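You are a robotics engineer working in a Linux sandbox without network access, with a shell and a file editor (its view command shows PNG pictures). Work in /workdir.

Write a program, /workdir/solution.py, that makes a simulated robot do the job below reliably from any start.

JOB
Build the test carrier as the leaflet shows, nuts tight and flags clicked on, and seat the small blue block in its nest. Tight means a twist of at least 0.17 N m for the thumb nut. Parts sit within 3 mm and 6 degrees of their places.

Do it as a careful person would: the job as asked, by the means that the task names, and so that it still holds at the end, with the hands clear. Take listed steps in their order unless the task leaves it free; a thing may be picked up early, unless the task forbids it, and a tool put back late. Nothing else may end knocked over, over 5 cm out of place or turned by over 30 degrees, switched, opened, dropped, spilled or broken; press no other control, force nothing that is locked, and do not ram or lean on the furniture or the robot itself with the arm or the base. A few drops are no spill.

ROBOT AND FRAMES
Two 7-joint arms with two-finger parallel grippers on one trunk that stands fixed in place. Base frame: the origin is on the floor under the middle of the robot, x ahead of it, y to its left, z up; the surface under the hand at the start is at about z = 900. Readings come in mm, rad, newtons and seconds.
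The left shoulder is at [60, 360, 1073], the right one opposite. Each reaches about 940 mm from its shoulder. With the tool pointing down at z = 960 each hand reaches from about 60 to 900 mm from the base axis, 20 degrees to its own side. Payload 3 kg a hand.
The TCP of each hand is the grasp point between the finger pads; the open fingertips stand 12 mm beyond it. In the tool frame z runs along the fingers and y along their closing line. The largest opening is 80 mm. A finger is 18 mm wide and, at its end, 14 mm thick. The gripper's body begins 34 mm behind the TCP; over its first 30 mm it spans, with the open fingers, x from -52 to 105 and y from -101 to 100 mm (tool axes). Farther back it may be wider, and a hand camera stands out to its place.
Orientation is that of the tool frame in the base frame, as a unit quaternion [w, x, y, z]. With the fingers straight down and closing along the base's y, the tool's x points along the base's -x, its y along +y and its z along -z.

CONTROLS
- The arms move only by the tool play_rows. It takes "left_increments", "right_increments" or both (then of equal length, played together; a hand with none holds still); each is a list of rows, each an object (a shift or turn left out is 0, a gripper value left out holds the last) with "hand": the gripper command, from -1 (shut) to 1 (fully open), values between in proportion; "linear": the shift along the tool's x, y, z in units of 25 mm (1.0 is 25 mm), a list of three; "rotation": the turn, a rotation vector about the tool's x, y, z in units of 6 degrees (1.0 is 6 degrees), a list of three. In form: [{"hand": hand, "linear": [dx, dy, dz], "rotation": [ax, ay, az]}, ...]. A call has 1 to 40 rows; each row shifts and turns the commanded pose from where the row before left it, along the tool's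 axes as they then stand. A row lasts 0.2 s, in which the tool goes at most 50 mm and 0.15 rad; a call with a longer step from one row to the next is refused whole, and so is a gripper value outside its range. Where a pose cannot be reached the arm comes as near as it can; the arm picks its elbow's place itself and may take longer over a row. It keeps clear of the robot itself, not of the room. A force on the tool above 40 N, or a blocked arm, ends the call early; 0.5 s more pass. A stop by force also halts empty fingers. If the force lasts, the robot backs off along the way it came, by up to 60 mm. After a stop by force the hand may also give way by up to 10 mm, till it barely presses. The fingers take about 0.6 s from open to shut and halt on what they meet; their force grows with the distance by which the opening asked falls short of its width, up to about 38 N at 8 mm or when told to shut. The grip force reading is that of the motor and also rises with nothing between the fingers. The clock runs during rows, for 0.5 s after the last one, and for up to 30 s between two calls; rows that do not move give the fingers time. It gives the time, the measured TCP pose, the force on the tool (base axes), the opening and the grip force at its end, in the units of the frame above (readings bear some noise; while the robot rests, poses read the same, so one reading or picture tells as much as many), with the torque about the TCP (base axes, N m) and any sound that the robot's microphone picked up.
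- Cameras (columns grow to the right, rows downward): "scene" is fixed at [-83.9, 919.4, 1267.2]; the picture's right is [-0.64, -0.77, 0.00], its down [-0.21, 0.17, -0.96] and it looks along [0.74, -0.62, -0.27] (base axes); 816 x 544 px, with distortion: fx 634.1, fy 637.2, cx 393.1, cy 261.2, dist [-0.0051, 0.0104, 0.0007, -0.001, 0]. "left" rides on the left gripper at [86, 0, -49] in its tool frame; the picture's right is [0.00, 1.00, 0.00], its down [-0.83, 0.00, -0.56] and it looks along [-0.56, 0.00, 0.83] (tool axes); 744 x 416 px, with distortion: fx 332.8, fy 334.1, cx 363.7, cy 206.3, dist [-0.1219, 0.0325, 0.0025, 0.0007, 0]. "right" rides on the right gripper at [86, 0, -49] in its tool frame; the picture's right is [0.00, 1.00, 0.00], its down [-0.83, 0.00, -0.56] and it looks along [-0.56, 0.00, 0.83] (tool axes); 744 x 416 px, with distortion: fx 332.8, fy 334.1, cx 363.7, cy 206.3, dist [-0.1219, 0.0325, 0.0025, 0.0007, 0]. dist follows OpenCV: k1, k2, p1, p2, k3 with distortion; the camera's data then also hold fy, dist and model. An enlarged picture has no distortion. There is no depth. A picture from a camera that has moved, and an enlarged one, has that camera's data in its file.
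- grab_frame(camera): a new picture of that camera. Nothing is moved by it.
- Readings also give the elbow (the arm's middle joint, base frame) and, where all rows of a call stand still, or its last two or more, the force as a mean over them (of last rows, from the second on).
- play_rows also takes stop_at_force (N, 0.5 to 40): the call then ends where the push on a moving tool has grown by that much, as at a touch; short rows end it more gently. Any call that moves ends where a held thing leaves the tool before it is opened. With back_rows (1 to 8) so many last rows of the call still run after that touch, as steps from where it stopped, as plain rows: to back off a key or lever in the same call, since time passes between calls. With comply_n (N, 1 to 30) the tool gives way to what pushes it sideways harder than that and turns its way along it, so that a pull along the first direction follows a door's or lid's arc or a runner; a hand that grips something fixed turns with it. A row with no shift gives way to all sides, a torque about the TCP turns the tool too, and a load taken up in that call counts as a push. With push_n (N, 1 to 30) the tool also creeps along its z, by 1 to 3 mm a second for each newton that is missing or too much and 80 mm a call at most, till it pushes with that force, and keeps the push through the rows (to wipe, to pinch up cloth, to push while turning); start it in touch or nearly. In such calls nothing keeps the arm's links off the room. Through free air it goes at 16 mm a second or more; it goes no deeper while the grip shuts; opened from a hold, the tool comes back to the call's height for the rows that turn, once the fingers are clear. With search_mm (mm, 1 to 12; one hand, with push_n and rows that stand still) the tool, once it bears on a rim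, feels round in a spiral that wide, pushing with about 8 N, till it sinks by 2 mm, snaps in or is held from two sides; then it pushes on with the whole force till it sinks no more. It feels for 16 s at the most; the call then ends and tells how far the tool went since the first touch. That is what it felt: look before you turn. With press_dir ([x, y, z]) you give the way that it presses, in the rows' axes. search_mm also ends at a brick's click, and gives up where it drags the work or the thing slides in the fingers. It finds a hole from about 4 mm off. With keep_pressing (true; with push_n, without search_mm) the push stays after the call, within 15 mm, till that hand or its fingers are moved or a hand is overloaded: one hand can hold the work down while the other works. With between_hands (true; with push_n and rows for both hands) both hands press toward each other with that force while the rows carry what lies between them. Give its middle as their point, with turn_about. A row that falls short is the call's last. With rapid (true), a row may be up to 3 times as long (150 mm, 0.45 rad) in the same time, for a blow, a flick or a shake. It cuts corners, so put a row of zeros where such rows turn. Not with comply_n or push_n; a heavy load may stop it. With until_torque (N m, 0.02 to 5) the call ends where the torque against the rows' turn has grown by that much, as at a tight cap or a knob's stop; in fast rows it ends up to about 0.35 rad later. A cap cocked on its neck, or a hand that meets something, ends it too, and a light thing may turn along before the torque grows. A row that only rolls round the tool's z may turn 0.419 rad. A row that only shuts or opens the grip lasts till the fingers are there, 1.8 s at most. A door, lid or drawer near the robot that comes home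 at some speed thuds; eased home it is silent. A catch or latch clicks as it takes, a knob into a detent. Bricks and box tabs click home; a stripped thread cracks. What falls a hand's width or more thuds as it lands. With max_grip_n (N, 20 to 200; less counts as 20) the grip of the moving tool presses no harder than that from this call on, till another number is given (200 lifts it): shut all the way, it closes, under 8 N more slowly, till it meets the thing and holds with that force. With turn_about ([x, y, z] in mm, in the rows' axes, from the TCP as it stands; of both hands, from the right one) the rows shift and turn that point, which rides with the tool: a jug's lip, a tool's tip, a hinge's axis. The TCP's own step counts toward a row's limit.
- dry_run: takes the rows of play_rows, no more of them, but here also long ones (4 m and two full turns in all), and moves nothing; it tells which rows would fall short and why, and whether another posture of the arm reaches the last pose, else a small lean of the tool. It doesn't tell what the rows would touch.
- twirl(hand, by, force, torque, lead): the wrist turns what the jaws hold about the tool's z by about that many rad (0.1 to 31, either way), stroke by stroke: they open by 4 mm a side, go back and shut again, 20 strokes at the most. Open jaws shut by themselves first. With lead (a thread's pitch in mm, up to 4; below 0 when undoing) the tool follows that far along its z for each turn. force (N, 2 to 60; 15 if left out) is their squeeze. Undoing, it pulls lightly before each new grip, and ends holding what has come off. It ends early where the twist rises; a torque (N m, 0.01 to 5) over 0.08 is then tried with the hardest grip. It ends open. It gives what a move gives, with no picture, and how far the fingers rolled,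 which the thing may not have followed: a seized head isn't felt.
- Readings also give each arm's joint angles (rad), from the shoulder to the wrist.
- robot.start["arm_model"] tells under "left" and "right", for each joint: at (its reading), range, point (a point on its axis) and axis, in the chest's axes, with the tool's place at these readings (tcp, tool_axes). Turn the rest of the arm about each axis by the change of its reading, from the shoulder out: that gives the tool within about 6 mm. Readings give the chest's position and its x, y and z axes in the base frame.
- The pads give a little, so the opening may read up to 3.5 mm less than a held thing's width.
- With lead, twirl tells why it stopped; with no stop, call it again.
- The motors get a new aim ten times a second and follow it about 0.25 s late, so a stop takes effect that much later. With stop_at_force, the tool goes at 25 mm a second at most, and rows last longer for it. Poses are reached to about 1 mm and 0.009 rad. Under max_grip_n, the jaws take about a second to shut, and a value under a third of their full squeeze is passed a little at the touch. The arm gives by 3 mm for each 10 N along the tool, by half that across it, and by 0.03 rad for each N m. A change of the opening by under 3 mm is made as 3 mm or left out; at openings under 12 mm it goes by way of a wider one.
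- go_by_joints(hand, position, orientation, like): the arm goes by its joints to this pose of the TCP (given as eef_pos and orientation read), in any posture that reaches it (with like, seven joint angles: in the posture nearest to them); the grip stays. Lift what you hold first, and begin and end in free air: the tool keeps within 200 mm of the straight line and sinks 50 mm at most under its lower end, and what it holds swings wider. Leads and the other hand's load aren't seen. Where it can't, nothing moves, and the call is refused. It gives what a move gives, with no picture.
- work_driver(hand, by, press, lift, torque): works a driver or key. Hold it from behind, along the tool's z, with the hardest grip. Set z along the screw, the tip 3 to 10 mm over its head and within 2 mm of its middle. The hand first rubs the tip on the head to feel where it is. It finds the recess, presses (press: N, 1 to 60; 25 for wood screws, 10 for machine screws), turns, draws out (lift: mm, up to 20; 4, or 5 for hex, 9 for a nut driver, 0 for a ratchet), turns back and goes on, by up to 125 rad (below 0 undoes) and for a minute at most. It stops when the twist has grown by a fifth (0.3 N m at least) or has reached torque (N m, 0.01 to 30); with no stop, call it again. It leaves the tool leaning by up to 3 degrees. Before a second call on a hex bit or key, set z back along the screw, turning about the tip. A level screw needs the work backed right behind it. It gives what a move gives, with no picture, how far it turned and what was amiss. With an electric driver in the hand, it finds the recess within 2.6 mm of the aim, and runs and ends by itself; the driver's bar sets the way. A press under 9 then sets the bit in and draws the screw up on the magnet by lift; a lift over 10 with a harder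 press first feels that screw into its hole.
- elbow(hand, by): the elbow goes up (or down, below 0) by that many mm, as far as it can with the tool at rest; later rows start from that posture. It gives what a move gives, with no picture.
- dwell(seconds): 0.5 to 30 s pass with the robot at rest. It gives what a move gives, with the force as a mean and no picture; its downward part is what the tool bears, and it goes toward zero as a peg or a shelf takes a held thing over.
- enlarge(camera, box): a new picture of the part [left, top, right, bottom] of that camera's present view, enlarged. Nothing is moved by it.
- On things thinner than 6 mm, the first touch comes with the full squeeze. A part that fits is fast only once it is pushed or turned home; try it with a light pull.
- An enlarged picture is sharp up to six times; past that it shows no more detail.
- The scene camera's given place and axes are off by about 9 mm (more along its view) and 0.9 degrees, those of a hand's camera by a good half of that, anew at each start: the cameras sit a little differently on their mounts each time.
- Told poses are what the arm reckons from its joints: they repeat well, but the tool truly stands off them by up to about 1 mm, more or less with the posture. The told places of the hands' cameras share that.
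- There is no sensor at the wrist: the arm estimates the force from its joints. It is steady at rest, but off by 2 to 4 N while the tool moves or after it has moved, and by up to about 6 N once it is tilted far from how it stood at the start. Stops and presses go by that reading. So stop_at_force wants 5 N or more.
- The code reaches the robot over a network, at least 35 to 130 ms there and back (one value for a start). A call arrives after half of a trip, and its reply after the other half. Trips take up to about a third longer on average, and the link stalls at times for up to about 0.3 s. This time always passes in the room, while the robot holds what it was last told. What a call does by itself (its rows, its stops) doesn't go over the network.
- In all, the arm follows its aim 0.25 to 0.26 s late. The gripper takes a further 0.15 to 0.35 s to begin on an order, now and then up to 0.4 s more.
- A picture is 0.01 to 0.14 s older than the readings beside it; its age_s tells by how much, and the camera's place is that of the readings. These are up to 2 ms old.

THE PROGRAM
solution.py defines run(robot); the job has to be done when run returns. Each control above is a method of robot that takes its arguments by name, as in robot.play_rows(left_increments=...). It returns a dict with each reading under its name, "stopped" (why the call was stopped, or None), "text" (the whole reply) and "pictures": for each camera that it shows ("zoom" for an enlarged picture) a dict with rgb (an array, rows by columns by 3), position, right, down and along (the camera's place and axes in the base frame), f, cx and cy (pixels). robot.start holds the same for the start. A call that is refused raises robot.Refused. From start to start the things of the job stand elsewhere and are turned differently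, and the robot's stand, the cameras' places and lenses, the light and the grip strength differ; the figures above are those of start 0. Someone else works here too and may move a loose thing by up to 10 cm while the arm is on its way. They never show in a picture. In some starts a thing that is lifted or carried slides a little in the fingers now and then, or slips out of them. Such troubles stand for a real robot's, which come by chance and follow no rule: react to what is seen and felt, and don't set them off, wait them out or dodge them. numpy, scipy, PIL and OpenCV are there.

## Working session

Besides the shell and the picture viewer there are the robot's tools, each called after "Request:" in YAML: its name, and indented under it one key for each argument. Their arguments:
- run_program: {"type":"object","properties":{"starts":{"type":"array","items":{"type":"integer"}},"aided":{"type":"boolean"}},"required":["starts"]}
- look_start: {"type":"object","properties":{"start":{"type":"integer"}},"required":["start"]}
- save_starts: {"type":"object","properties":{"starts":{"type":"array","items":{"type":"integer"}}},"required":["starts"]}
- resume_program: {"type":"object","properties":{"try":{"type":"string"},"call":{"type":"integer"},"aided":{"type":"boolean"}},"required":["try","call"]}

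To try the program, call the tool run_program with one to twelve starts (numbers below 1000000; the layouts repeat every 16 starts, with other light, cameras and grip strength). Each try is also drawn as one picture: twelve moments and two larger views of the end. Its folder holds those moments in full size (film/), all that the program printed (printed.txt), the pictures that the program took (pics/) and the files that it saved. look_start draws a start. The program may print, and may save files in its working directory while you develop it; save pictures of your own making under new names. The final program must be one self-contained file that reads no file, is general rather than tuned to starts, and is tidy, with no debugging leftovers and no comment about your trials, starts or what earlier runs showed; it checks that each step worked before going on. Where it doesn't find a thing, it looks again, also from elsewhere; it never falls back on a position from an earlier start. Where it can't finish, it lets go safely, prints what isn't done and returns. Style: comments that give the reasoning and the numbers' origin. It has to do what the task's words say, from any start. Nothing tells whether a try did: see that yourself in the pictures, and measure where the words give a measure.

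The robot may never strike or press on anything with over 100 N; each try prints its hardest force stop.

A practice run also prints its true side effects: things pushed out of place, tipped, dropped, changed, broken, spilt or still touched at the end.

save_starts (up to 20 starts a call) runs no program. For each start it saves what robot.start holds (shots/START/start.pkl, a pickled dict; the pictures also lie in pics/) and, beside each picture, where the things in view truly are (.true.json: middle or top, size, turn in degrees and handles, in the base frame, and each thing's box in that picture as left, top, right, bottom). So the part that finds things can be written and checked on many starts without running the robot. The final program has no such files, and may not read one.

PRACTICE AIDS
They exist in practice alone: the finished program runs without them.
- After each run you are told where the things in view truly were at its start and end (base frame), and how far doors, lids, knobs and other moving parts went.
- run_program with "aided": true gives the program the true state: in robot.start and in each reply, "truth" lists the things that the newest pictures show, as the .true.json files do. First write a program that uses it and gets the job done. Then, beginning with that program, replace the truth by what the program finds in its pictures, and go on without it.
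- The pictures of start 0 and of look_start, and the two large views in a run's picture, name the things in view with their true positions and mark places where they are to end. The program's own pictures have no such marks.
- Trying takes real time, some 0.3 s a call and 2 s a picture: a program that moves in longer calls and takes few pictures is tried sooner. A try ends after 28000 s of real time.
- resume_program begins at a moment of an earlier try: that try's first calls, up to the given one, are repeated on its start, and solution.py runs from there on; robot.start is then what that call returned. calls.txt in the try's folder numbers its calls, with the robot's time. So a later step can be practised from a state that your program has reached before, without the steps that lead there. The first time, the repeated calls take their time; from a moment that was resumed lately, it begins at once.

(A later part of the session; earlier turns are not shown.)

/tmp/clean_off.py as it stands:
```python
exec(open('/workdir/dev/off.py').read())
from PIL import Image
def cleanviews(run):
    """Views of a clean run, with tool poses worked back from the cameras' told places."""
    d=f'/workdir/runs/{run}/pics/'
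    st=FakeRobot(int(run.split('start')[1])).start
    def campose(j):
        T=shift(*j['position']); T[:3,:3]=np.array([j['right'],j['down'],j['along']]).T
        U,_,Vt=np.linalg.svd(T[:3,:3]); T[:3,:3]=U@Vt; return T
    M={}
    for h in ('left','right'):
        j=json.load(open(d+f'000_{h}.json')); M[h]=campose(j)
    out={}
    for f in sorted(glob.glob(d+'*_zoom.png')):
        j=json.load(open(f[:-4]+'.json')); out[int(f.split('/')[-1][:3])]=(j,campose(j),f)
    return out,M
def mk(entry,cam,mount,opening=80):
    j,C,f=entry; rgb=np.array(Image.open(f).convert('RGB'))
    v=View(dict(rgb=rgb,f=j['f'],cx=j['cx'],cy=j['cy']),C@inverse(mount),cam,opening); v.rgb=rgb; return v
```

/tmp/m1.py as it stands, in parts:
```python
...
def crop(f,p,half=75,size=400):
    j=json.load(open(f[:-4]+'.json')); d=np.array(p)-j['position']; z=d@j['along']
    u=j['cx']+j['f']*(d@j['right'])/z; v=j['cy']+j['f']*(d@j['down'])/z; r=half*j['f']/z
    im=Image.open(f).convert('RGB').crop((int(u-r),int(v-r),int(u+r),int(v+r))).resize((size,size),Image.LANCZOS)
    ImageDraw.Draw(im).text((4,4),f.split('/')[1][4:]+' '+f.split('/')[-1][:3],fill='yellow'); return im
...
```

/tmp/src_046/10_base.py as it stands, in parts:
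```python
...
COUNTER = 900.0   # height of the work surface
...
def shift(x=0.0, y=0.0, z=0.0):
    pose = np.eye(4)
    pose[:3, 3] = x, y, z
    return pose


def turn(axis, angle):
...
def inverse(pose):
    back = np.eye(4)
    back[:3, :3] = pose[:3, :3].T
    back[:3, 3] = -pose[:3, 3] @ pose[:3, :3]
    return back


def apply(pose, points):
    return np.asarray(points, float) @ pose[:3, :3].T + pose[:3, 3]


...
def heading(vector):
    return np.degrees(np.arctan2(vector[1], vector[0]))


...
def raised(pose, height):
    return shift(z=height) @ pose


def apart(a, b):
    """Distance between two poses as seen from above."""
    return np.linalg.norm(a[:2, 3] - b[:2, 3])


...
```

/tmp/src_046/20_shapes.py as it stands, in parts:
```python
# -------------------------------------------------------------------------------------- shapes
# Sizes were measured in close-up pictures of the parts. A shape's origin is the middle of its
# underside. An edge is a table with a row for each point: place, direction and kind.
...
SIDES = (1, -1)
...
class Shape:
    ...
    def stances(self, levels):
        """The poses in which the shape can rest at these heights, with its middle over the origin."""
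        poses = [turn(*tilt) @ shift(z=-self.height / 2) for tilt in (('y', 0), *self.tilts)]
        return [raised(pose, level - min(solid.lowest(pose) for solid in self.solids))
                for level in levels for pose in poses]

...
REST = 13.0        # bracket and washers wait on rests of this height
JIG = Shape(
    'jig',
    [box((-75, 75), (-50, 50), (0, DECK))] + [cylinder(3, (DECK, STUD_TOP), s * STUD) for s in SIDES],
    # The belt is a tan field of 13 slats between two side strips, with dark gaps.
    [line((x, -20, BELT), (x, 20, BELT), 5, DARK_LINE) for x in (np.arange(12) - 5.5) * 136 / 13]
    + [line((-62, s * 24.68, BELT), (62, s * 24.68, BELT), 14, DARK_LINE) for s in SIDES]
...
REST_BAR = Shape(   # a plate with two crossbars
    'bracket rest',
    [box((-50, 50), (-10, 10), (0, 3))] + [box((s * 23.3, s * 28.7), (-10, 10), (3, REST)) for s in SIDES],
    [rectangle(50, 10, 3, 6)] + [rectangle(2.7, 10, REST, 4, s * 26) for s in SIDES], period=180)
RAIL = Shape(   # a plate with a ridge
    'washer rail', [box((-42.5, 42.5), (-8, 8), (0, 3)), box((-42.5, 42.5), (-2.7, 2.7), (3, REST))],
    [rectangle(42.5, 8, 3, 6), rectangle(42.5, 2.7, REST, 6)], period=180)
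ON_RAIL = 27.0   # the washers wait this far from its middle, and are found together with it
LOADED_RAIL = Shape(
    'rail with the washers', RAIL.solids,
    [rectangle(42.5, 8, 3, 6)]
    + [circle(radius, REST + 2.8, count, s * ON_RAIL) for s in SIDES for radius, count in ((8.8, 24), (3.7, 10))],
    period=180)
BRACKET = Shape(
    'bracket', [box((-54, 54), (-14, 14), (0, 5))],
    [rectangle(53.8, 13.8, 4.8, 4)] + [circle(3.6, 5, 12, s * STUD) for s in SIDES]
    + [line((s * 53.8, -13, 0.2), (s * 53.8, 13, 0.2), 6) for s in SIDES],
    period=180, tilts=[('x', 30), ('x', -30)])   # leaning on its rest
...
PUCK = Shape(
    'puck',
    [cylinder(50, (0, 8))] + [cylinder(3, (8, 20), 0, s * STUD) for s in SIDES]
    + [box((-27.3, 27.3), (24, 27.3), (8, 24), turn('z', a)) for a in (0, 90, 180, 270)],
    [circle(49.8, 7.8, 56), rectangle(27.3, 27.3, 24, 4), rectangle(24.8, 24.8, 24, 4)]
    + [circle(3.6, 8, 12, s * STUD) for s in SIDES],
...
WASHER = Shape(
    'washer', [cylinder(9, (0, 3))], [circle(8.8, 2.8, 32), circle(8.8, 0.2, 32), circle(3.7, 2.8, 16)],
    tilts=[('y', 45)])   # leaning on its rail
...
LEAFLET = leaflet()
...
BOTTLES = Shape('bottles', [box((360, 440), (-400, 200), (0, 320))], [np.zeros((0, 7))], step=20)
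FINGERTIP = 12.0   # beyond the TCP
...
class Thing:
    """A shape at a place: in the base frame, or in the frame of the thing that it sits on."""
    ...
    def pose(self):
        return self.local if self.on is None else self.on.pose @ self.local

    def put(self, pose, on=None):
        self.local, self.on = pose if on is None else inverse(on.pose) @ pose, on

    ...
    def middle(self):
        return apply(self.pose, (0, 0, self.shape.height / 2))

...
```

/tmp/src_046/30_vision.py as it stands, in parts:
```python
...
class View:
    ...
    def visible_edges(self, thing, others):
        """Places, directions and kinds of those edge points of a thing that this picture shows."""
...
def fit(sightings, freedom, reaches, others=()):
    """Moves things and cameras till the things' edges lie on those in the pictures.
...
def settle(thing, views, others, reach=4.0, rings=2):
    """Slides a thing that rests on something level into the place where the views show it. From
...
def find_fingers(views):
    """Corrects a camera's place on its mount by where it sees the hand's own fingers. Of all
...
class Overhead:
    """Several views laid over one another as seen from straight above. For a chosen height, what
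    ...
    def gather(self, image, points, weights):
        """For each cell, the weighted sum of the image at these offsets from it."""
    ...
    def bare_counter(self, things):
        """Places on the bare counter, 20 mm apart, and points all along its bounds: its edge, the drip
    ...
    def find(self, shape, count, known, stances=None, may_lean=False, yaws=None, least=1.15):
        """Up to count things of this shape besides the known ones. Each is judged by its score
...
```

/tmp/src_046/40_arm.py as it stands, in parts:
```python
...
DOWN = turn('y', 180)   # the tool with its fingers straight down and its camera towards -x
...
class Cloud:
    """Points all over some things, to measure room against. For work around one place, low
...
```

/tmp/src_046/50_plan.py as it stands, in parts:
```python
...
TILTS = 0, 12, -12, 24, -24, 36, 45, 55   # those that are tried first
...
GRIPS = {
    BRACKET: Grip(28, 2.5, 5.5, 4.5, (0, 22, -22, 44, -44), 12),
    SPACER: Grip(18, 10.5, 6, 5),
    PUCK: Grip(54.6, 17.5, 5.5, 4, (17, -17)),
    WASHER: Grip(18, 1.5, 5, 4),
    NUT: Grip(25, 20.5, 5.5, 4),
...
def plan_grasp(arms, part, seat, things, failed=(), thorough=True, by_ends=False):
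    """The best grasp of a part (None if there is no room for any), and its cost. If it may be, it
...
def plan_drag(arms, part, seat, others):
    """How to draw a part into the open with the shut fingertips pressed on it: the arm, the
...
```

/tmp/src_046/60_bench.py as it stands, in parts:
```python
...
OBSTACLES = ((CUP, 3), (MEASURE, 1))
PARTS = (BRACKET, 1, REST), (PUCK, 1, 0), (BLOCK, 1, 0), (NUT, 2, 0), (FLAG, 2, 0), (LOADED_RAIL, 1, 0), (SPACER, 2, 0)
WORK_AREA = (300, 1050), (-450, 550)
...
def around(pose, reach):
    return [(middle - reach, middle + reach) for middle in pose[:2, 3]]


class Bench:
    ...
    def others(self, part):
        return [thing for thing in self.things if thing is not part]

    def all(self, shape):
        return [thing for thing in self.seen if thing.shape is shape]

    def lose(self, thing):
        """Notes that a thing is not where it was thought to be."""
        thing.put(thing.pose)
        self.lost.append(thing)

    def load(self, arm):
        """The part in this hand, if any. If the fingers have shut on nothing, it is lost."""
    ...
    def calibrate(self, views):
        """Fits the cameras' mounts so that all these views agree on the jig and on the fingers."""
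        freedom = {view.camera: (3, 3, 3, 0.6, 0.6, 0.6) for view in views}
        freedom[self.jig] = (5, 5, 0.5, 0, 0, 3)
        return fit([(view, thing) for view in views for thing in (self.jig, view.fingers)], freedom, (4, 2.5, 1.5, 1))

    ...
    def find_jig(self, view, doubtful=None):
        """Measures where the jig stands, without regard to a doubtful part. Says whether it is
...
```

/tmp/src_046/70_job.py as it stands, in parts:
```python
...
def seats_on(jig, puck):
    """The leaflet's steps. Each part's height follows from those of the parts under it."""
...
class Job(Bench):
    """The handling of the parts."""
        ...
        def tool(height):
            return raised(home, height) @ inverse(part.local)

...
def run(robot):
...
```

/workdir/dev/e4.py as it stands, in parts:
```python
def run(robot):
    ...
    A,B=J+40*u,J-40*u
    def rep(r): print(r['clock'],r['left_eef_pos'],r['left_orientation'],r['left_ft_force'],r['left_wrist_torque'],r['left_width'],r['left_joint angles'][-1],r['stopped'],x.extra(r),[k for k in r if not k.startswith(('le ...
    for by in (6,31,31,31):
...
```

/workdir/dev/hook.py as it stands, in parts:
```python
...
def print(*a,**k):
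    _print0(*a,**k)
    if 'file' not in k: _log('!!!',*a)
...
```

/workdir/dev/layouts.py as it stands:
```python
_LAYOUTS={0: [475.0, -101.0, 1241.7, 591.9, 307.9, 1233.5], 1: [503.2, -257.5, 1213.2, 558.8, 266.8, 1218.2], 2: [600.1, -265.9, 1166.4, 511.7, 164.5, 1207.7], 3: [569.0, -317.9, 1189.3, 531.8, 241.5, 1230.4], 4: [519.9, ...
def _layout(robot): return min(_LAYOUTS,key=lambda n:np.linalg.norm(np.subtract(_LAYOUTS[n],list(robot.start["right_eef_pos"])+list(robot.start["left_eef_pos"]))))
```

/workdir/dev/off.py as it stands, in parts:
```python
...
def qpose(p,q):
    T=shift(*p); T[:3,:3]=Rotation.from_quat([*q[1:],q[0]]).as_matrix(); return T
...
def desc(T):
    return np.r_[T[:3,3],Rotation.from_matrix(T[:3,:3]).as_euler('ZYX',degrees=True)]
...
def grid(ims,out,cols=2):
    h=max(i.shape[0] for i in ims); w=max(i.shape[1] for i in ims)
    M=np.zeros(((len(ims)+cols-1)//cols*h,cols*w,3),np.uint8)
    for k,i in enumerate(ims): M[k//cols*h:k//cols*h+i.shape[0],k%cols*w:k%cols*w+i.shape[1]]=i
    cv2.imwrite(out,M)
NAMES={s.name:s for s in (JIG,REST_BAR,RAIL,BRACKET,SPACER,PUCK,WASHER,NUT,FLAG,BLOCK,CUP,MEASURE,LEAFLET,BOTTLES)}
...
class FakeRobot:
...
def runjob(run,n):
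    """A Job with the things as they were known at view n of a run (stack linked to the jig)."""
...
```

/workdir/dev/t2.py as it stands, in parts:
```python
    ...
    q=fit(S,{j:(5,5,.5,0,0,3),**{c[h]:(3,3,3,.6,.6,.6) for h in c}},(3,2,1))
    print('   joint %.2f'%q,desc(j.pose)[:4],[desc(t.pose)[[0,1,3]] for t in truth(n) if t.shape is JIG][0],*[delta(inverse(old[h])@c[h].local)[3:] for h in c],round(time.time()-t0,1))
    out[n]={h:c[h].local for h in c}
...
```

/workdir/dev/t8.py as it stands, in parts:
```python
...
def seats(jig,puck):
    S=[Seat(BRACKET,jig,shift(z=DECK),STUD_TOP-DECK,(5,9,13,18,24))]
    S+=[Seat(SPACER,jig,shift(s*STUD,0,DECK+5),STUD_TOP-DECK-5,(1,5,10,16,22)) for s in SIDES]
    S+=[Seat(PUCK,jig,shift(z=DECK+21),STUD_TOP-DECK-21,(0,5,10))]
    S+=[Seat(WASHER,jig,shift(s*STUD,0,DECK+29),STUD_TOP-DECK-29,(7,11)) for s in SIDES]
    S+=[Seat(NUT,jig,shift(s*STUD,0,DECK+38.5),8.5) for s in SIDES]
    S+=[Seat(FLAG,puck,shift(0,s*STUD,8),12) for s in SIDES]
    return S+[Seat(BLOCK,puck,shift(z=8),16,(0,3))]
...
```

View /tmp/g118.png

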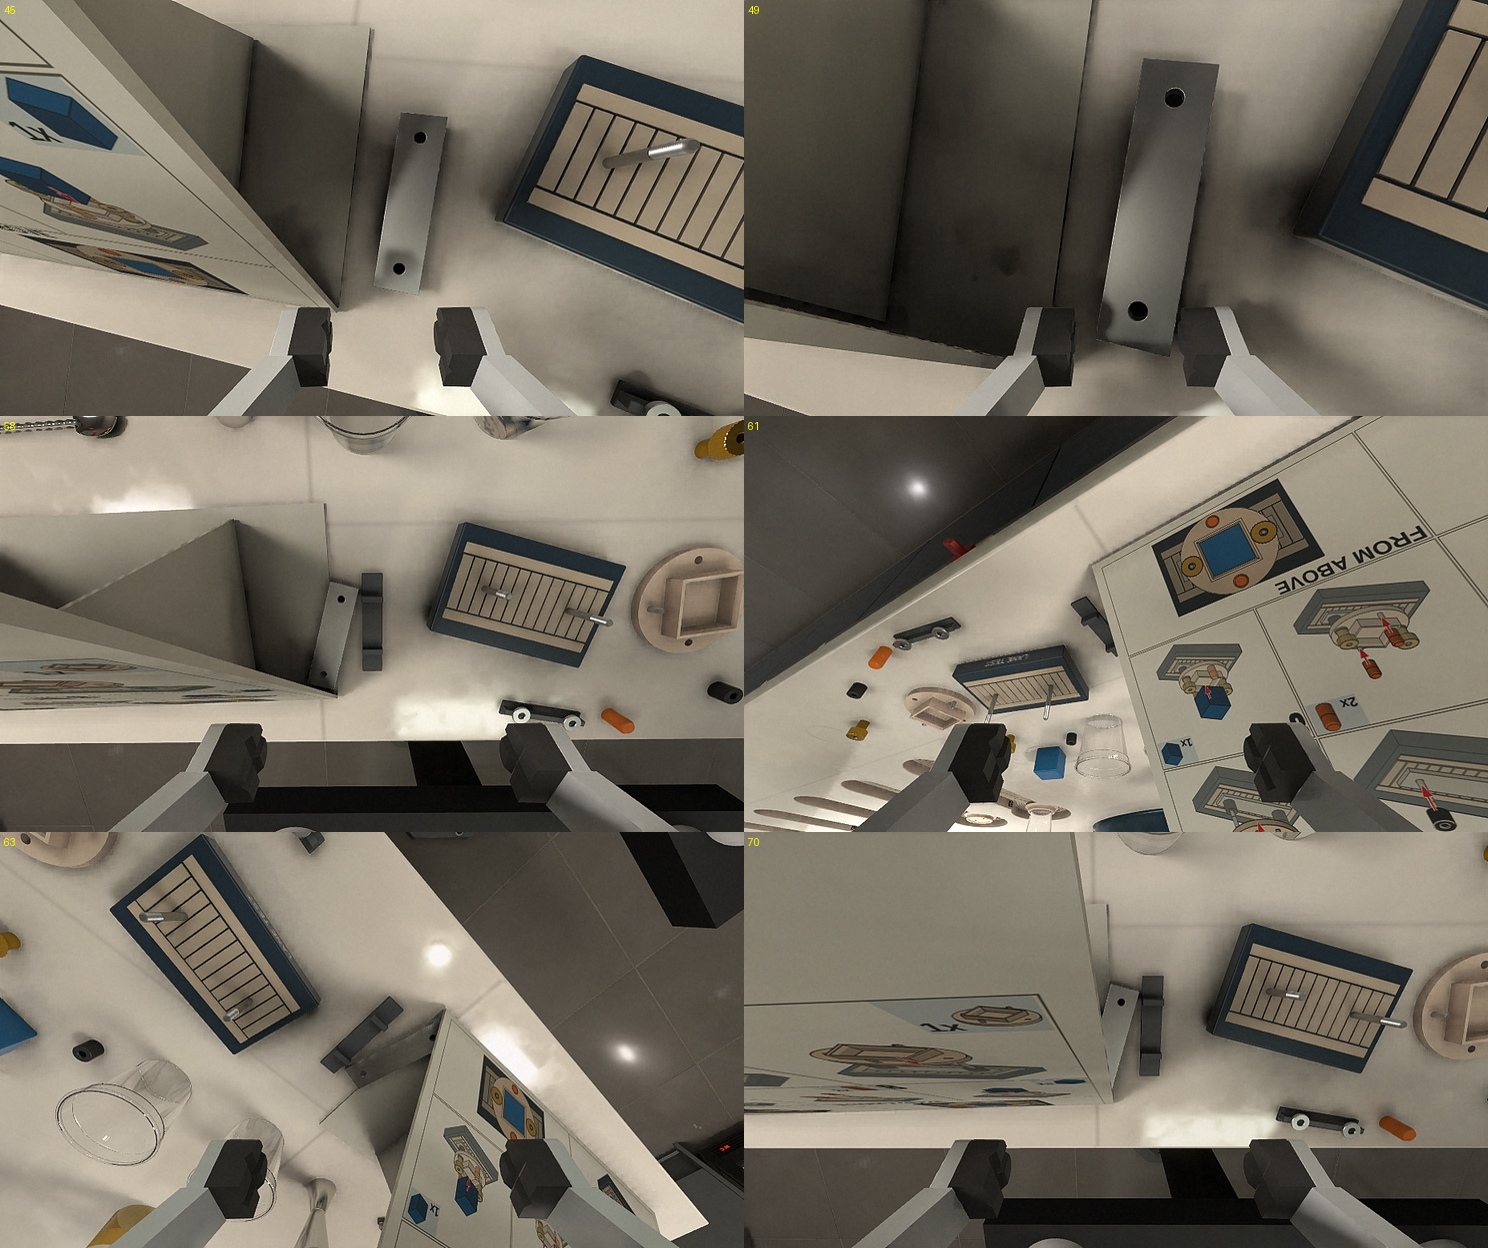

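```bash
cd /workdir; cat >> /tmp/clean_off.py <<'E'
def told_mount():
    st=FakeRobot(0).start; p=st['pictures']['left']; C=shift(*p['position']); C[:3,:3]=np.array([p['right'],p['down'],p['along']]).T
    U,_,Vt=np.linalg.svd(C[:3,:3]); C[:3,:3]=U@Vt
    return inverse(qpose(st['left_eef_pos'],st['left_orientation']))@C
def offsurvey(run):
    out,_=cleanviews(run); ns=list(out); M=told_mount()
    job=Job(FakeRobot(int(run.split('start')[1]))); left,right=job.arms
    V=lambda n,arm,o=80: mk(out[n],arm.camera,M,o)
    views=[V(n,left) for n in ns[:4]]; find_fingers(views)
    job.jig,=job.gather(Overhead(views,*WORK_AREA,[]),JIG,1,least=0.9); job.calibrate(views)
    rv=[V(n,right) for n in ns[4:8]]; find_fingers(rv); views+=rv; job.calibrate(views)
    stand,=job.gather(Overhead(views,(300,1000),(-100,900),[]),LEAFLET,1,yaws=np.arange(-110,-69,1.5),least=0.9)
    job.seen.append(Thing(BOTTLES,turn('z',-heading(stand.pose[:,0])),stand))
    for arm,k in ((right,8),(left,11)):
        close=[V(n,arm) for n in ns[k:k+3]]; job.calibrate(close); print(job.calibrate(close+[v for v in views if v.camera is arm.camera]))
    settle(stand,views,[],8.0,0); overhead=Overhead(views,*WORK_AREA,[stand])
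    for shape,count in OBSTACLES: job.seen+=overhead.find(shape,count,job.things)
    for shape,count,height in PARTS:
        first=job.gather(overhead,shape,count,stances=[shift(z=COUNTER+height)])[0]
        if shape is BRACKET: job.seen.append(Thing(REST_BAR,raised(first.pose,-REST)))
        if shape is LOADED_RAIL:
            first.shape=RAIL; job.seen+=[Thing(WASHER,first.pose@shift(s*ON_RAIL,0,REST)) for s in SIDES]
    job.counter=overhead.bare_counter([t for t in job.things if t.shape in GRIPS])
    pickle.dump(dict(things=[(t.shape.name,t.pose) for t in job.seen],cams={a.side:a.camera.local for a in job.arms},counter=job.counter),open(f'/tmp/sv_{run}.pkl','wb'))
def offjob(run):
    d=pickle.load(open(f'/tmp/sv_{run}.pkl','rb')); job=Job(FakeRobot(int(run.split('start')[1])))
    job.seen=[Thing(NAMES[a],b) for a,b in d['things']]; job.jig,=job.all(JIG); job.counter=d['counter']
    for a in job.arms: a.camera.local=d['cams'][a.side]
    out,_=cleanviews(run); M=told_mount(); arms={a.side:a for a in job.arms}
    return job,(lambda n,side='left',o=80: mk(out[n],arms[side].camera,M,o))
E
export OMP_NUM_THREADS=1 OPENBLAS_NUM_THREADS=1
for r in 118 120; do python3 -c "
exec(open('/tmp/clean_off.py').read())
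offsurvey('046_start$r')
job,V=offjob('046_start$r')
for t in job.seen: print($r,t.shape.name,desc(t.pose)[:4])
" & done; wait; grep -n "LEAFLET\b" src/20_shapes.py; grep -n "def leaflet" -A32 src/20_shapes.py
```

```text
0.9609053497942387
0.9974326059050064
120 jig [617.65 201.71 900.76  96.37]
120 leaflet [615.03 641.37 900.   -84.61]
120 bottles [615.03 641.37 900.    -0.04]
120 cup [811.31 250.71 900.    -0.  ]
120 cup [801.38 370.7  900.    -0.  ]
120 spirit measure [808.94 480.28 900.    -0.  ]
120 bracket [683.9  344.54 913.   152.41]
120 bracket rest [683.9  344.54 900.   152.41]
120 puck [664.46  45.07 900.    89.8 ]
120 block [726.31 185.91 900.    85.33]
120 thumb nut [709.52 244.73 900.     0.  ]
120 thumb nut [795.67 130.04 900.    -0.  ]
120 flag [538.34  67.8  900.    -0.01]
120 flag [ 675.99 -157.68  900.     -0.02]
120 washer rail [518.8  254.28 900.   104.48]
120 washer [512.04 280.42 913.   104.48]
120 washer [525.55 228.13 913.   104.48]
120 spacer [522.21 112.59 900.     0.  ]
120 spacer [593.14 364.83 900.     0.01]
1.0
1.0
118 jig [593.63  76.03 900.53  74.92]
118 leaflet [577.08 463.8  900.   -87.71]
118 bottles [577.08 463.8  900.     0.05]
118 cup [761.6  100.32 900.     0.  ]
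118 cup [751.95 219.31 900.     0.  ]
118 spirit measure [760.67 330.08 900.    -0.  ]
118 bracket [568.28 213.8  913.   179.42]
118 bracket rest [568.28 213.8  900.   179.42]
118 puck [586.76 -88.95 900.     8.22]
118 block [808.93 -48.01 900.    71.42]
118 thumb nut [ 555.84 -246.88  900.     -0.01]
118 thumb nut [719.53 -72.1  900.    -0.01]
118 flag [463.94 -39.21 900.     0.01]
118 flag [ 671.57 -169.14  900.      0.01]
118 washer rail [467.4   36.04 900.    79.99]
118 washer [472.09  62.63 913.    79.99]
118 washer [462.7    9.46 913.    79.99]
118 spacer [ 492.53 -146.23  900.      0.04]
118 spacer [770.12  27.16 900.     0.  ]
182:LEAFLET = leaflet()
169:def leaflet():
170-    """A board of 420 x 300 that leans back at 62 degrees on a flat foot and two props, printed with a
171-    grid. The hands keep out of all the space behind it between the props, up to its full height."""
172-    face = shift(y=-94) @ turn('x', 62)
173-    marks = [line((-200, v, 0), (200, v, 0), 40, DARK_LINE) for v in (8.5, 97.2, 185.5)]
174-    marks += [line((u, 100, 0), (u, 272, 0), 14, DARK_LINE) for u in (-201, -100.5, 0, 100.5, 201)]
175-    marks += [line((s * 210, 10, 0), (s * 210, 295, 0), 30) for s in SIDES]
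176-    solids = [box((-210, 210), (0, 300), (-4, 0), face), box((-128, 128), (0, 90), (0, 150)),
177-              box((-135, 135), (50, 96), (150, 266))]
178-    foot = [line((s * 210, -94, 2), (s * 210, 96, 2), 40) for s in SIDES]
179-    return Shape('leaflet', solids, [carried(face, np.vstack(marks))] + foot, step=6)
180-
181-
182-LEAFLET = leaflet()
183-# The bar's bottles stand in a row 370 mm behind the leaflet. The hands keep in front of them.
184-BOTTLES = Shape('bottles', [box((360, 440), (-400, 200), (0, 320))], [np.zeros((0, 7))], step=20)
185-FINGERTIP = 12.0   # beyond the TCP
186-
187-
188-@functools.cache
189-def fingers(opening):
190-    """The fingers in the tool frame: a pad 18 wide and 14 thick, on a shank that flares outward."""
191-    solids, edges = [], []
192-    for s in SIDES:
193-        face = s * opening / 2
194-        solids += [box((-8.7, 8.7), (face, face + s * 14), (-5, FINGERTIP)),
195-                   box((-10.5, 10.5), (face + s * 8, face + s * 21), (-15, -5)),
196-                   box((-10.5, 10.5), (face + s * 12, face + s * 27), (-34, -15))]
197-        # Three borders of the black pad: its rounded tip, its far corner and its seam with the shank.
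198-        # They run so that the pad is on their left as the camera sees them.
199-        for start, end in (((7.83, 1.5, 11 - s / 10), (7.83, 8, 11 - s / 10)), ((-8.5, 7, -4.94), (-8.5, 1, -4.94)),
200-                           ((8.45, 9.4, 9), (8.45, 9.4, -4))):
201-            edges.append(line(*[(x, face + s * y, z) for x, y, z in (start, end)[::s]], 12))
```

```bash
cd /workdir; grep -n "^class Thing" -A95 src/*.py | cut -d- -f3- ; grep -n "^class Cloud" -A40 src/*.py | cut -d- -f3-
```

```text
src/20_shapes.py:205:class Thing:
    """A shape at a place: in the base frame, or in the frame of the thing that it sits on."""

    def __init__(self, shape, pose, on=None):
        self.shape, self.local, self.on = shape, pose, on

    @property
    def pose(self):
        return self.local if self.on is None else self.on.pose @ self.local

    def put(self, pose, on=None):
        self.local, self.on = pose if on is None else inverse(on.pose) @ pose, on

    def carriers(self):
        """The thing itself and all that it moves with."""
        return [self] + (self.on.carriers() if self.on else [])

    def points(self):
        return apply(self.pose, self.shape.points)

    def hides(self, points, eye, grow):
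        back = inverse(self.pose)
        return self.shape.hides(apply(back, points), apply(back, eye), grow)

    def middle(self):
        return apply(self.pose, (0, 0, self.shape.height / 2))

    def is_upright(self):
        return self.pose[2, 2] > 0.97   # within 14 degrees

    def is_lying(self):
        return abs(self.pose[2, 2]) < 0.5

    def depths(self, other):
        """How deep each point of the thing's surface lies in another thing."""
        if apart(self.pose, other.pose) > self.shape.radius + other.shape.radius + self.shape.height:
            return np.array([-np.inf])
        points = apply(inverse(other.pose), self.points())
        return -np.min([solid.distance(points) for solid in other.shape.solids], 0)

    def overlaps(self, other):
        """Whether a good part of the thing would be inside the other one, or is that one again."""
        if self.shape is other.shape and np.linalg.norm((self.middle() - other.middle())[:2]) < 8:
            return True
        return np.mean(self.depths(other) > 1.5) > 0.05

    def can_rest(self, things):
        """Whether the thing could stay as it is among these things: it sticks in none of them and
        it stands on one or on the counter. A washer can only stay tilted against its rail."""
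        lowest = self.points()[:, 2].min()
        if lowest < COUNTER - 2.5 or any(map(self.overlaps, things)):
            return False
        is_on_counter = lowest < COUNTER + 2.5
        if self.shape is WASHER and not self.is_upright():
            return is_on_counter and any(self.depths(thing).max() > -2.5 for thing in things if thing.shape is RAIL)
        lowered = Thing(self.shape, raised(self.pose, -2.5))
        return is_on_counter or any(lowered.depths(thing).max() > 0 for thing in things)


def assembly(base, things):
    """One shape, in the base's frame, of the base and those of the things that sit on it."""
    solids, edges = [], []
    for thing in things:
        if base in thing.carriers():
            pose = inverse(base.pose) @ thing.pose
            solids += [Solid(pose @ solid.pose, solid.half, solid.is_round) for solid in thing.shape.solids]
            edges.append(carried(pose, thing.shape.edges))
    return Shape(base.shape.name, solids, edges, period=360)


src/40_arm.py:21:class Cloud:
    """Points all over some things, to measure room against. For work around one place, low
    points far from it are left out: no part of the arm comes down there."""

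    def __init__(self, things, place=None):
        points = np.vstack([np.zeros((0, 3))] + [thing.points() for thing in things])
        if place is not None:
            points = points[4 * (points[:, 2] - COUNTER) > np.hypot(*(points[:, :2] - place[:2, 3]).T) - 125]
        self.points = points[np.argsort(points[:, 2])].T.astype(np.float32, order='C')

    def above(self, z):
        return self.points[:, np.searchsorted(self.points[2], np.float32(z - PLENTY)):]

    def gap(self, solids, pose):
        """How near the solids of something at this pose come to a point or to the counter."""
        lowest, back = min(solid.lowest(pose) for solid in solids), inverse(pose).astype(np.float32)
        least = min(PLENTY, lowest - COUNTER)
        points = back[:3, :3] @ self.above(lowest) + back[:3, 3:]
        bounds = np.array([solid.bounds for solid in solids], np.float32) + np.float32([[[-PLENTY]], [[PLENTY]]])
        points = points[:, ((points > bounds[:, 0].min(0)) & (points < bounds[:, 1].max(0))).all(0)]
        for solid, (low, high) in zip(solids, bounds):
            near = points[:, ((points > low) & (points < high)).all(0)]
            if near.size:
                least = min(least, solid.distance(near.T).min())
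        return least

    def link_gap(self, start, end):
        """The same for a link of the arm between two points."""
        points = self.above(min(start[2], end[2]) - LINK_RADIUS) - np.float32(start)[:, None]
        link = np.float32(end - start)
        aside = points - link[:, None] * np.clip(link @ points / (link @ link), 0, 1)
        return np.sqrt((aside * aside).sum(0).min(initial=1e6)) - LINK_RADIUS


class Arm(Thing):
    """One arm with its gripper and camera. As a thing it is the tool frame, which carries parts."""

    def __init__(self, robot, side, readings):
        self.robot, self.side, self.readings, self.on = robot, side, readings, None
        self.camera = Thing(None, nominal_mount())
        self.aim = self.pose   # rows start from the pose last asked for, not from the one reached
```

```bash
cd /workdir; export OMP_NUM_THREADS=1 OPENBLAS_NUM_THREADS=1
cat > /tmp/a120.py <<'E'
exec(open('/tmp/clean_off.py').read())
job,V=offjob('046_start120')
puck,=job.all(PUCK); seats=seats_on(job.jig,puck); used=set()
for s in seats[:6]:
    p=next(t for t in job.all(s.shape) if t not in used); used.add(p); p.put(s.pose,s.base)
    print(s.shape.name,desc(s.pose)[:4])
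w=p if apart(p.pose,shift(622,161))<5 else job.all(WASHER)[0]
print('doubt',desc(w.pose))
vs=[]
for n in (206,208,211,213,215,217,219,222,226,228):
    v=V(n,'left',27 if n==206 else 80); vs.append(v)
    ok=job.find_jig(v,w); home=w.local
    cnt=len(v.visible_edges(w,job.things)[0])
    m=fit([(v,w)],{w:(0.6,0.6,3,1,1,1)},(3,2,1),job.things); print(n,desc(v.tool),ok,cnt,'%.2f'%m,(w.local-home)[:3,3]); w.local=home
for group in (vs[1:4],vs[4:7],vs[7:]):
    m=fit([(v,w) for v in group],{w:(0.6,0.6,3,1,1,1)},(3,2,1),job.things); print('joint %.2f'%m,(w.local-home)[:3,3]); w.local=home
grid([crop(v,[w],w.pose[:3,3],22,400,job.things) for v in vs[:8]],'/tmp/a120.png',4)
E
cat > /tmp/a118.py <<'E'
exec(open('/tmp/clean_off.py').read())
job,V=offjob('046_start118')
b,=job.all(BRACKET); puck,=job.all(PUCK); seat=seats_on(job.jig,puck)[0]
job.lose(b); vs=[V(n) for n in (58,61,63)]
ov=Overhead(vs,*around(b.pose,270),job.all(LEAFLET))
f=ov.find(BRACKET,1,job.things,stances=BRACKET.stances({900,913,903}),may_lean=True)
print([desc(t.pose) for t in f])
job.lost.clear(); b.put(f[0].pose)
pickle.dump(b.pose,open('/tmp/b118.pkl','wb'))
t=time.time(); print(plan_grasp(job.arms,b,seat,job.things),time.time()-t)
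t=time.time(); print(plan_drag(job.arms,b,seat,job.others(b)),time.time()-t)
E
python3 /tmp/a120.py & python3 /tmp/a118.py > /tmp/a118.out; wait; cat /tmp/a118.out
```

```text
bracket [617.65 201.71 924.76  96.37]
spacer [613.22 241.46 929.76  96.37]
spacer [622.09 161.96 929.76  96.37]
puck [617.65 201.71 945.76  96.37]
washer [613.22 241.46 953.76  96.37]
washer [622.09 161.96 953.76  96.37]
doubt [622.09 161.96 953.76  96.37   0.    -0.  ]
206 [ 621.94  162.61 1007.59   96.13    1.19 -179.98] True 11 0.00 [0. 0. 0.]
208 [ 623.54  175.93 1050.76   89.82   -0.16 -179.78] True 21 0.90 [0.02 0.39 0.09]
211 [ 609.9   170.17 1050.4   149.96    0.33 -179.95] True 40 0.56 [-0.07 -0.12  1.48]
213 [ 610.54  154.12 1051.05 -135.17    0.1  -179.83] True 55 0.59 [-0.08 -0.03 -0.1 ]
215 [ 541.38  115.87 1109.85 -150.07   -0.1   179.98] True 55 0.73 [-0.08  0.04 -0.14]
217 [ 715.25  161.16 1110.83   -0.04   -0.18 -179.76] True 55 0.89 [-0.37  0.17  0.88]
219 [ 429.34  274.98 1110.26  150.08   20.2  -179.94] True 13 0.92 [-0.17  0.14 -0.32]
222 [ 578.25  150.41 1040.12 -165.2    -0.25 -179.98] True 55 0.80 [-0.15  0.03 -0.07]
226 [ 665.68  161.79 1039.23   -0.28    0.02  179.85] True 55 0.76 [-0.22  0.16  0.39]
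228 [ 618.42  153.74 1041.14   60.17  -20.26 -179.93] True 48 0.76 [-0.09  0.31 -0.32]
joint 0.72 [ 0.31  0.18 -0.85]
joint 0.78 [ 0.08  0.82 -0.15]
joint 0.69 [ 0.22  0.4  -0.4 ]
[array([554.15, 254.06, 903.  , 165.24,   0.  ,  -0.  ])]
(None, inf) 6.674358367919922
None 6.050379991531372
```

View /tmp/a120.png

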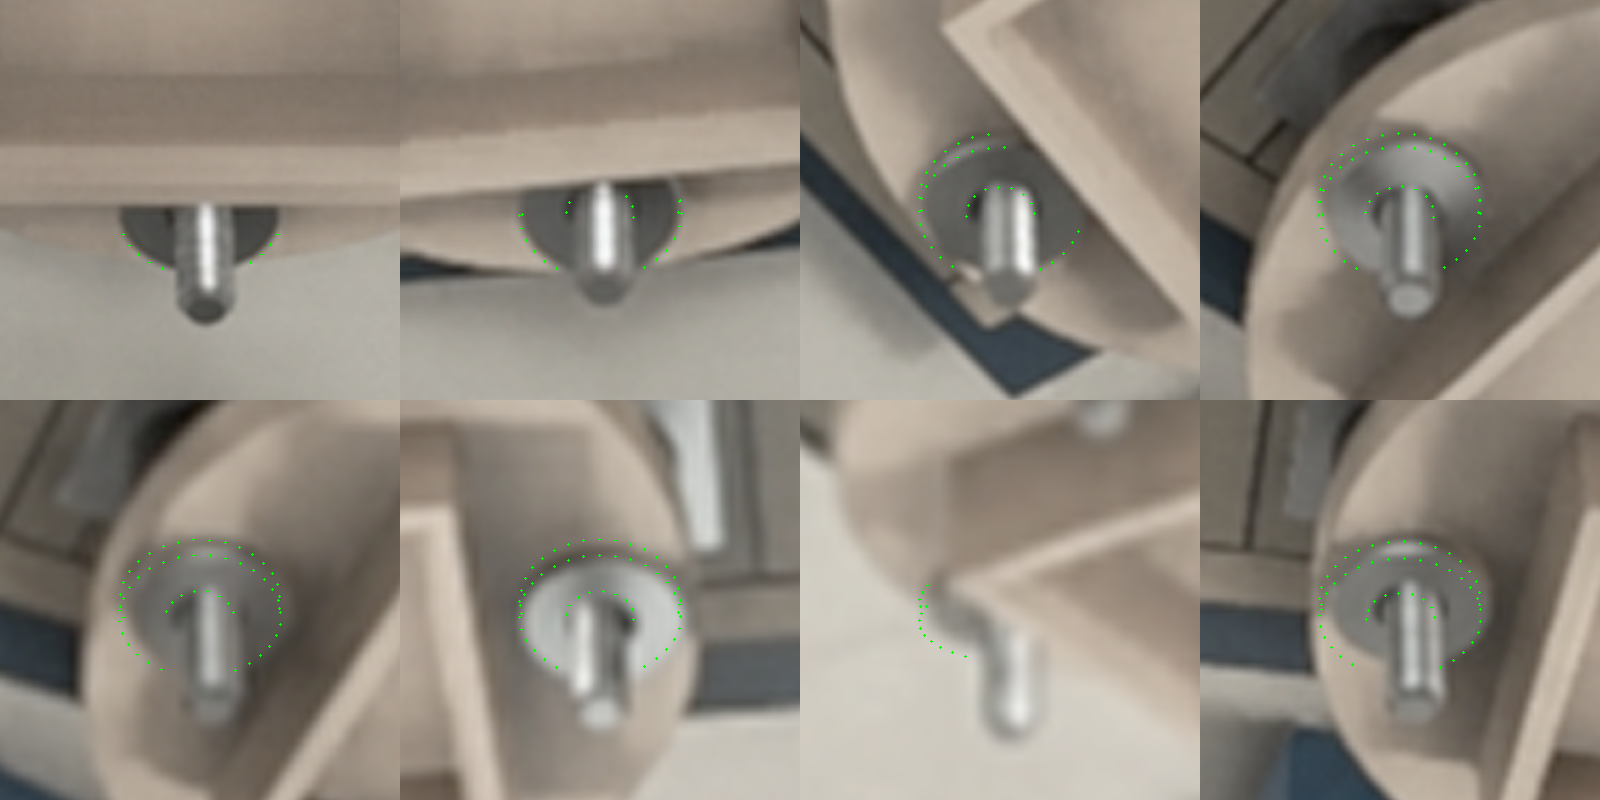

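```bash
cd /workdir; export OMP_NUM_THREADS=1 OPENBLAS_NUM_THREADS=1
cat > /tmp/seatstat.py <<'E'
exec(open('/workdir/dev/off.py').read())
res=[]
runs=sorted(glob.glob('/workdir/runs/044_start*'))[int(sys.argv[1])::2]
for r in runs:
    run=r.split('/')[-1]
    for f in sorted(glob.glob(r+'/view*.pkl'))[14:]:
        n=int(f[-7:-4])
        try: job,v=runjob(run,n)
        except Exception as e: continue
        if not job.all(PUCK) or v.tool[2,3]>1120: continue
        puck=job.all(PUCK)[0]; seats=seats_on(job.jig,puck)
        filled=[next((t for t in job.all(s.shape) if t.on is job.jig and apart(t.pose,s.pose)<3),None) for s in seats]
        for k,s in enumerate(seats):
            if k in (0,): below=True
            else: below=all(filled[:{1:1,2:1,3:3,4:4,5:4,6:6,7:6,8:4,9:4,10:4}[k]])
            above=any(filled[j] for j in {0:[3],1:[3],2:[3],3:[],4:[6],5:[7]}.get(k,[]))
            if not below or above: continue
            t=filled[k] or Thing(s.shape,s.local,s.base)
            if len(v.visible_edges(t,job.things)[0])<20: continue
            if not job.find_jig(v,t): continue
            home=t.local; cnt=len(v.visible_edges(t,job.things)[0])
            m=fit([(v,t)],{t:(0.6,0.6,3,1,1,1)},(3,2,1),job.things); high=(t.local-home)[2,3]; t.local=home
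            res.append((run,n,s.shape.name,filled[k] is not None,cnt,m,high))
pickle.dump(res,open(f'/tmp/seatstat{sys.argv[1]}.pkl','wb'))
E
time (python3 /tmp/seatstat.py 0 & python3 /tmp/seatstat.py 1; wait)
python3 - <<'E'
import pickle,numpy as np
R=pickle.load(open('/tmp/seatstat0.pkl','rb'))+pickle.load(open('/tmp/seatstat1.pkl','rb'))
for name in dict.fromkeys(r[2] for r in R):
    for f in (True,False):
        m=np.array([r[5] for r in R if r[2]==name and r[3]==f]); h=np.array([r[6] for r in R if r[2]==name and r[3]==f])
        if len(m): print(name,f,len(m),np.percentile(m,[0,2,10,50,90,98,100]).round(2),np.percentile(h,[0,5,50,95,100]).round(1))
E
```

```text
bracket True 133 [0.57 0.67 0.85 0.97 1.   1.   1.  ] [-2.7 -2.2 -0.7  0.8  1.7]
bracket False 34 [0.15 0.15 0.18 0.35 0.46 0.59 0.61] [-2.8 -2.6 -0.7  2.1  3. ]
spacer True 96 [0.75 0.81 0.85 0.94 0.98 1.   1.  ] [-1.4 -1.  -0.5  1.   2.2]
spacer False 97 [0.12 0.12 0.2  0.32 0.44 0.55 0.59] [-2.4 -1.9  0.2  2.5  3.9]
puck True 592 [0.54 0.61 0.76 0.87 0.94 0.99 1.  ] [-1.2 -0.7  0.3  1.9  2.7]
puck False 50 [0.14 0.15 0.24 0.37 0.78 0.88 0.88] [-3.  -1.4  1.3  2.7  3.4]
washer True 219 [0.55 0.62 0.69 0.83 0.96 0.99 1.  ] [-1.7 -0.8  0.4  2.7  4. ]
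washer False 63 [0.   0.14 0.26 0.4  0.51 0.73 0.87] [-4.2 -2.  -0.3  1.4  1.7]
flag True 395 [0.   0.57 0.82 0.95 1.   1.   1.  ] [-2.5 -1.9 -0.9  0.6  6.5]
flag False 566 [0.   0.06 0.13 0.29 0.5  0.6  0.77] [-5.2 -1.7  0.4  3.   4.1]
block True 132 [0.29 0.54 0.94 0.98 1.   1.   1.  ] [-0.9  0.3  0.7  1.6  2.8]
block False 335 [0.1  0.17 0.24 0.42 0.61 0.74 0.81] [-6.7 -4.2 -0.1  2.2  4. ]
thumb nut True 675 [0.29 0.62 0.79 0.88 0.95 0.99 1.  ] [-1.5 -0.4  0.4  1.6  4. ]
thumb nut False 243 [0.   0.   0.14 0.34 0.5  0.59 0.66] [-3.2 -1.7 -0.   1.5  4. ]
real	2m13.678s
user	4m13.903s
sys	0m1.599s
```

```bash
cd /workdir; export OMP_NUM_THREADS=1 OPENBLAS_NUM_THREADS=1; cat /tmp/ed.py; grep -n "def room" -B22 -A22 src/40_arm.py; grep -n "def wipe" -A16 src/40_arm.py; grep -n "^HAND\|^SCANT\|^PLENTY" -A6 src/40_arm.py | head -50
cat > /tmp/a118b.py <<'E'
exec(open('/tmp/clean_off.py').read())
job,V=offjob('046_start118')
part,=job.all(BRACKET); puck,=job.all(PUCK); seat=seats_on(job.jig,puck)[0]
part.put(pickle.load(open('/tmp/b118.pkl','rb'))); others=job.others(part); arms=job.arms
shape, cloud, points = part.shape, Cloud(others), part.points()
under = shift(*part.middle()[:2], COUNTER) @ turn('z', heading(part.pose[:, 1]) - 90)
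spots=apply(part.pose, [(offset, 0, shape.height) for offset in GRIPS[shape].offsets])
out=[]
for arm, spot, aside, yaw, tilt in itertools.product(arms, spots, (0, 7, -7), range(0, 360, 15), TILTS):
    tool = shift(*spot) @ turn('z', heading(under[:, 0]) + yaw) @ shift(aside) @ turn('y', tilt)
    tool = tool @ DOWN @ shift(8 * np.sign(tilt), 0, -FINGERTIP)
    room = arm.room([raised(tool, z) for z in (0, 50, 100)], 2, cloud)
    out.append((room,arm.side,spot.round(),aside,yaw,tilt,arm.room([tool],2,cloud)))
for o in sorted(out,key=lambda o:-o[0])[:12]: print(o)
print()
for o in sorted(out,key=lambda o:-o[-1])[:12]: print(o)
E
python3 /tmp/a118b.py
```

```text
def sub(f,a,b,n=1):
    s=open(f).read(); assert s.count(a)>=1,(f,a); assert n!=1 or s.count(a)==1,(f,a,s.count(a)); open(f,'w').write(s.replace(a,b))
def span(f,a,b,new):
    s=open(f).read(); i=s.index(a); j=s.index(b,i) if b else len(s); open(f,'w').write(s[:i]+new+s[j:])
S,V,A,P,B,J=('/workdir/src/%s.py'%n for n in ('20_shapes','30_vision','40_arm','50_plan','60_bench','70_job'))
127-        one way only: to point the hand higher than the forearm, it would have to flip over."""
128-        stretch, wrist = self.stretch(tool), self.joints(tool)[1]
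129-        forearm = unit(wrist - self.elbow(wrist))
130-        under = unit(forearm[2] * forearm - (0, 0, 1)) * np.sign(forearm[:2] @ (wrist - self.shoulder)[:2])
131-        return min(LONGEST_STRETCH - stretch, stretch - 290, tool[1, 3] * self.outward + 340,
132-                   self.most_roll - abs(self.numbers(tool)[3]), 2 * (np.degrees(tool[:3, 2] @ under) - 4))
133-
134-    def links(self, tool):
135-        """The ends of the wrist's and the forearm's links for this tool pose."""
136-        last, wrist = self.joints(tool)
137-        elbow = self.elbow(wrist)
138-        bulge = wrist + BULGE * unit(np.cross(wrist - self.shoulder, tool[:3, 2]))
139-        return (last, wrist), (wrist, elbow), (bulge, (wrist + elbow) / 2)
140-
141-    def gaps(self, tool, opening, cloud):
142-        """The room of the hand, the fingers and the links, beyond what the errors of seeing and
143-        moving need. The fingers' place is known best and they have to work close to things, so
144-        their millimetres count threefold."""
145-        yield cloud.gap(HAND, tool) - 4
146-        yield 3 * (cloud.gap(fingers(round(opening)).solids, tool) - 1)
147-        yield min(cloud.link_gap(*ends) for ends in self.links(tool)) - 6
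148-
149:    def room(self, tools, opening, cloud, hopeless=SCANT):
150-        """The least reserve or gap at any of these poses. Once it is less than hopeless, no more is measured."""
151-        least = PLENTY
152-        for room in itertools.chain(map(self.reserve, tools), *(self.gaps(tool, opening, cloud) for tool in tools)):
153-            least = min(least, room)
154-            if least < hopeless:
155-                break
156-        return least
157-
158-    def call(self, control, **arguments):
159-        try:
160-            reply = getattr(self.robot, control)(**arguments)
161-        except self.robot.Refused as refusal:
162-            raise Trouble(f'the robot has refused a call ({refusal})') from refusal
163-        self.readings.update(reply)
164-        self.has_heard_snap |= 'snap' in reply['text']
165-        if reply['stopped'] or control == 'twirl':
166-            self.aim = self.pose
167-        if 'left the tool' in (reply['stopped'] or ''):
168-            raise Slip(f'a part has slipped out of the {self.side} hand')
169-        return reply
170-
171-    def play(self, rows, **options):
217:    def wipe(self, goal, push):
218-        """Goes to the goal at 15 mm/s, pressing down with so many newtons on what is under the hand."""
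219-        rows = self.rows_through(self.between(self.aim, goal, 3, 7))
220-        self.play(rows, push_n=push, press_dir=list(-self.aim[2, :3]))
221-        self.aim = self.pose
222-
223-    def roll(self, angle, lead=0.0):
224-        """Turns the tool about its z, and follows a thread of this pitch."""
225-        count = int(abs(angle) / 23) + 1   # a row may roll by 24 degrees
226-        return self.follow([self.aim @ turn('z', angle * k / count) @ shift(z=lead * angle / 360 * k / count)
227-                            for k in range(1, count + 1)])
228-
229-    @property
230-    def is_twisted(self):
231-        """On long ways the first and third joints can turn against each other, till they near their limits."""
232-        first, _, third, *_ = self.readings[self.side + '_joint angles']
233-        return abs(first - third) > 2   # rad; at the limits it is over 5
7:HAND = [box((-19, 19), (-102, 102), (-64, -34)), box((-24, 24), (-102, 102), (-100, -64)),   # body
8-        box((-53, -24), (-17, 17), (-85, -47)),     # plug
9-        box((73, 111), (-16, 16), (-86, -48)),      # camera
10-        box((24, 80), (-10, 10), (-100, -68)),      # its stalk
11-        box((-24, 24), (-100, 92), (-165, -100)),   # lead and guide handle
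12-        cylinder(45, (-260, -100))]                 # last link
13-# The links' lengths follow from the arm model's joint points.
--
17:SCANT = -2.0    # the least room that will do: it leaves the hand 2 mm
18:PLENTY = 22.0   # more room than this makes no difference
19-
20-
21-class Cloud:
22-    """Points all over some things, to measure room against. For work around one place, low
23-    points far from it are left out: no part of the arm comes down there."""
24-
(np.float64(-2.00341796875), 'right', array([512., 265., 908.]), -7, 15, 45, np.float64(-2.00341796875))
(np.float64(-2.018337890735438), 'right', array([512., 265., 908.]), 7, 330, 24, np.float64(-21.6715087890625))
(np.float64(-2.018337890735438), 'right', array([512., 265., 908.]), -7, 150, -24, np.float64(-21.6715087890625))
(np.float64(-2.0207341657143596), 'left', array([533., 260., 908.]), -7, 135, 55, np.float64(-2.0207341657143596))
(np.float64(-2.0445178085414), 'right', array([512., 265., 908.]), 0, 315, 12, np.float64(-27.233505249023438))
(np.float64(-2.0669653621193333), 'left', array([597., 243., 908.]), -7, 345, 12, np.float64(-2.0669653621193333))
(np.float64(-2.1066979718776793), 'right', array([597., 243., 908.]), 0, 0, 12, np.float64(-43.765791229051416))
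(np.float64(-2.1066979718776793), 'right', array([597., 243., 908.]), 0, 180, -12, np.float64(-43.765791229051416))
(np.float64(-2.1241038070093836), 'left', array([533., 260., 908.]), 7, 105, 55, np.float64(-2.1241038070093836))
(np.float64(-2.151298018637817), 'left', array([575., 248., 908.]), -7, 345, 12, np.float64(-2.151298018637817))
(np.float64(-2.1543887505111456), 'left', array([597., 243., 908.]), -7, 345, 24, np.float64(-2.1543887505111456))
(np.float64(-2.157920861887078), 'right', array([575., 248., 908.]), 7, 330, 0, np.float64(-42.9305419921875))

(np.float64(-12.84637451171875), 'left', array([597., 243., 908.]), 7, 105, 24, np.float64(4.653822030953108))
(np.float64(-12.63134765625), 'left', array([597., 243., 908.]), 0, 105, 24, np.float64(-0.7454607338262096))
(np.float64(-13.263336181640625), 'left', array([597., 243., 908.]), 7, 90, 36, np.float64(-0.779052734375))
(np.float64(-16.78240966796875), 'left', array([597., 243., 908.]), 0, 90, 45, np.float64(-0.8471731663310025))
(np.float64(-17.040771484375), 'left', array([597., 243., 908.]), 0, 105, 36, np.float64(-1.2040680871663096))
(np.float64(-16.45068359375), 'left', array([597., 243., 908.]), -7, 105, 36, np.float64(-1.4186714359525232))
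(np.float64(-16.528076171875), 'left', array([597., 243., 908.]), 7, 105, 36, np.float64(-1.7060106183448926))
(np.float64(-5.3572222243070655), 'right', array([575., 248., 908.]), -7, 330, -24, np.float64(-1.7723728190148758))
(np.float64(-20.806640625), 'left', array([533., 260., 908.]), 7, 135, 45, np.float64(-1.7948097167988801))
(np.float64(-19.976806640625), 'left', array([533., 260., 908.]), 7, 120, 45, np.float64(-1.8026791075133723))
(np.float64(-3.3022087192601197), 'left', array([533., 260., 908.]), 7, 120, 36, np.float64(-1.96527099609375))
(np.float64(-2.00341796875), 'right', array([512., 265., 908.]), -7, 15, 45, np.float64(-2.00341796875))
```

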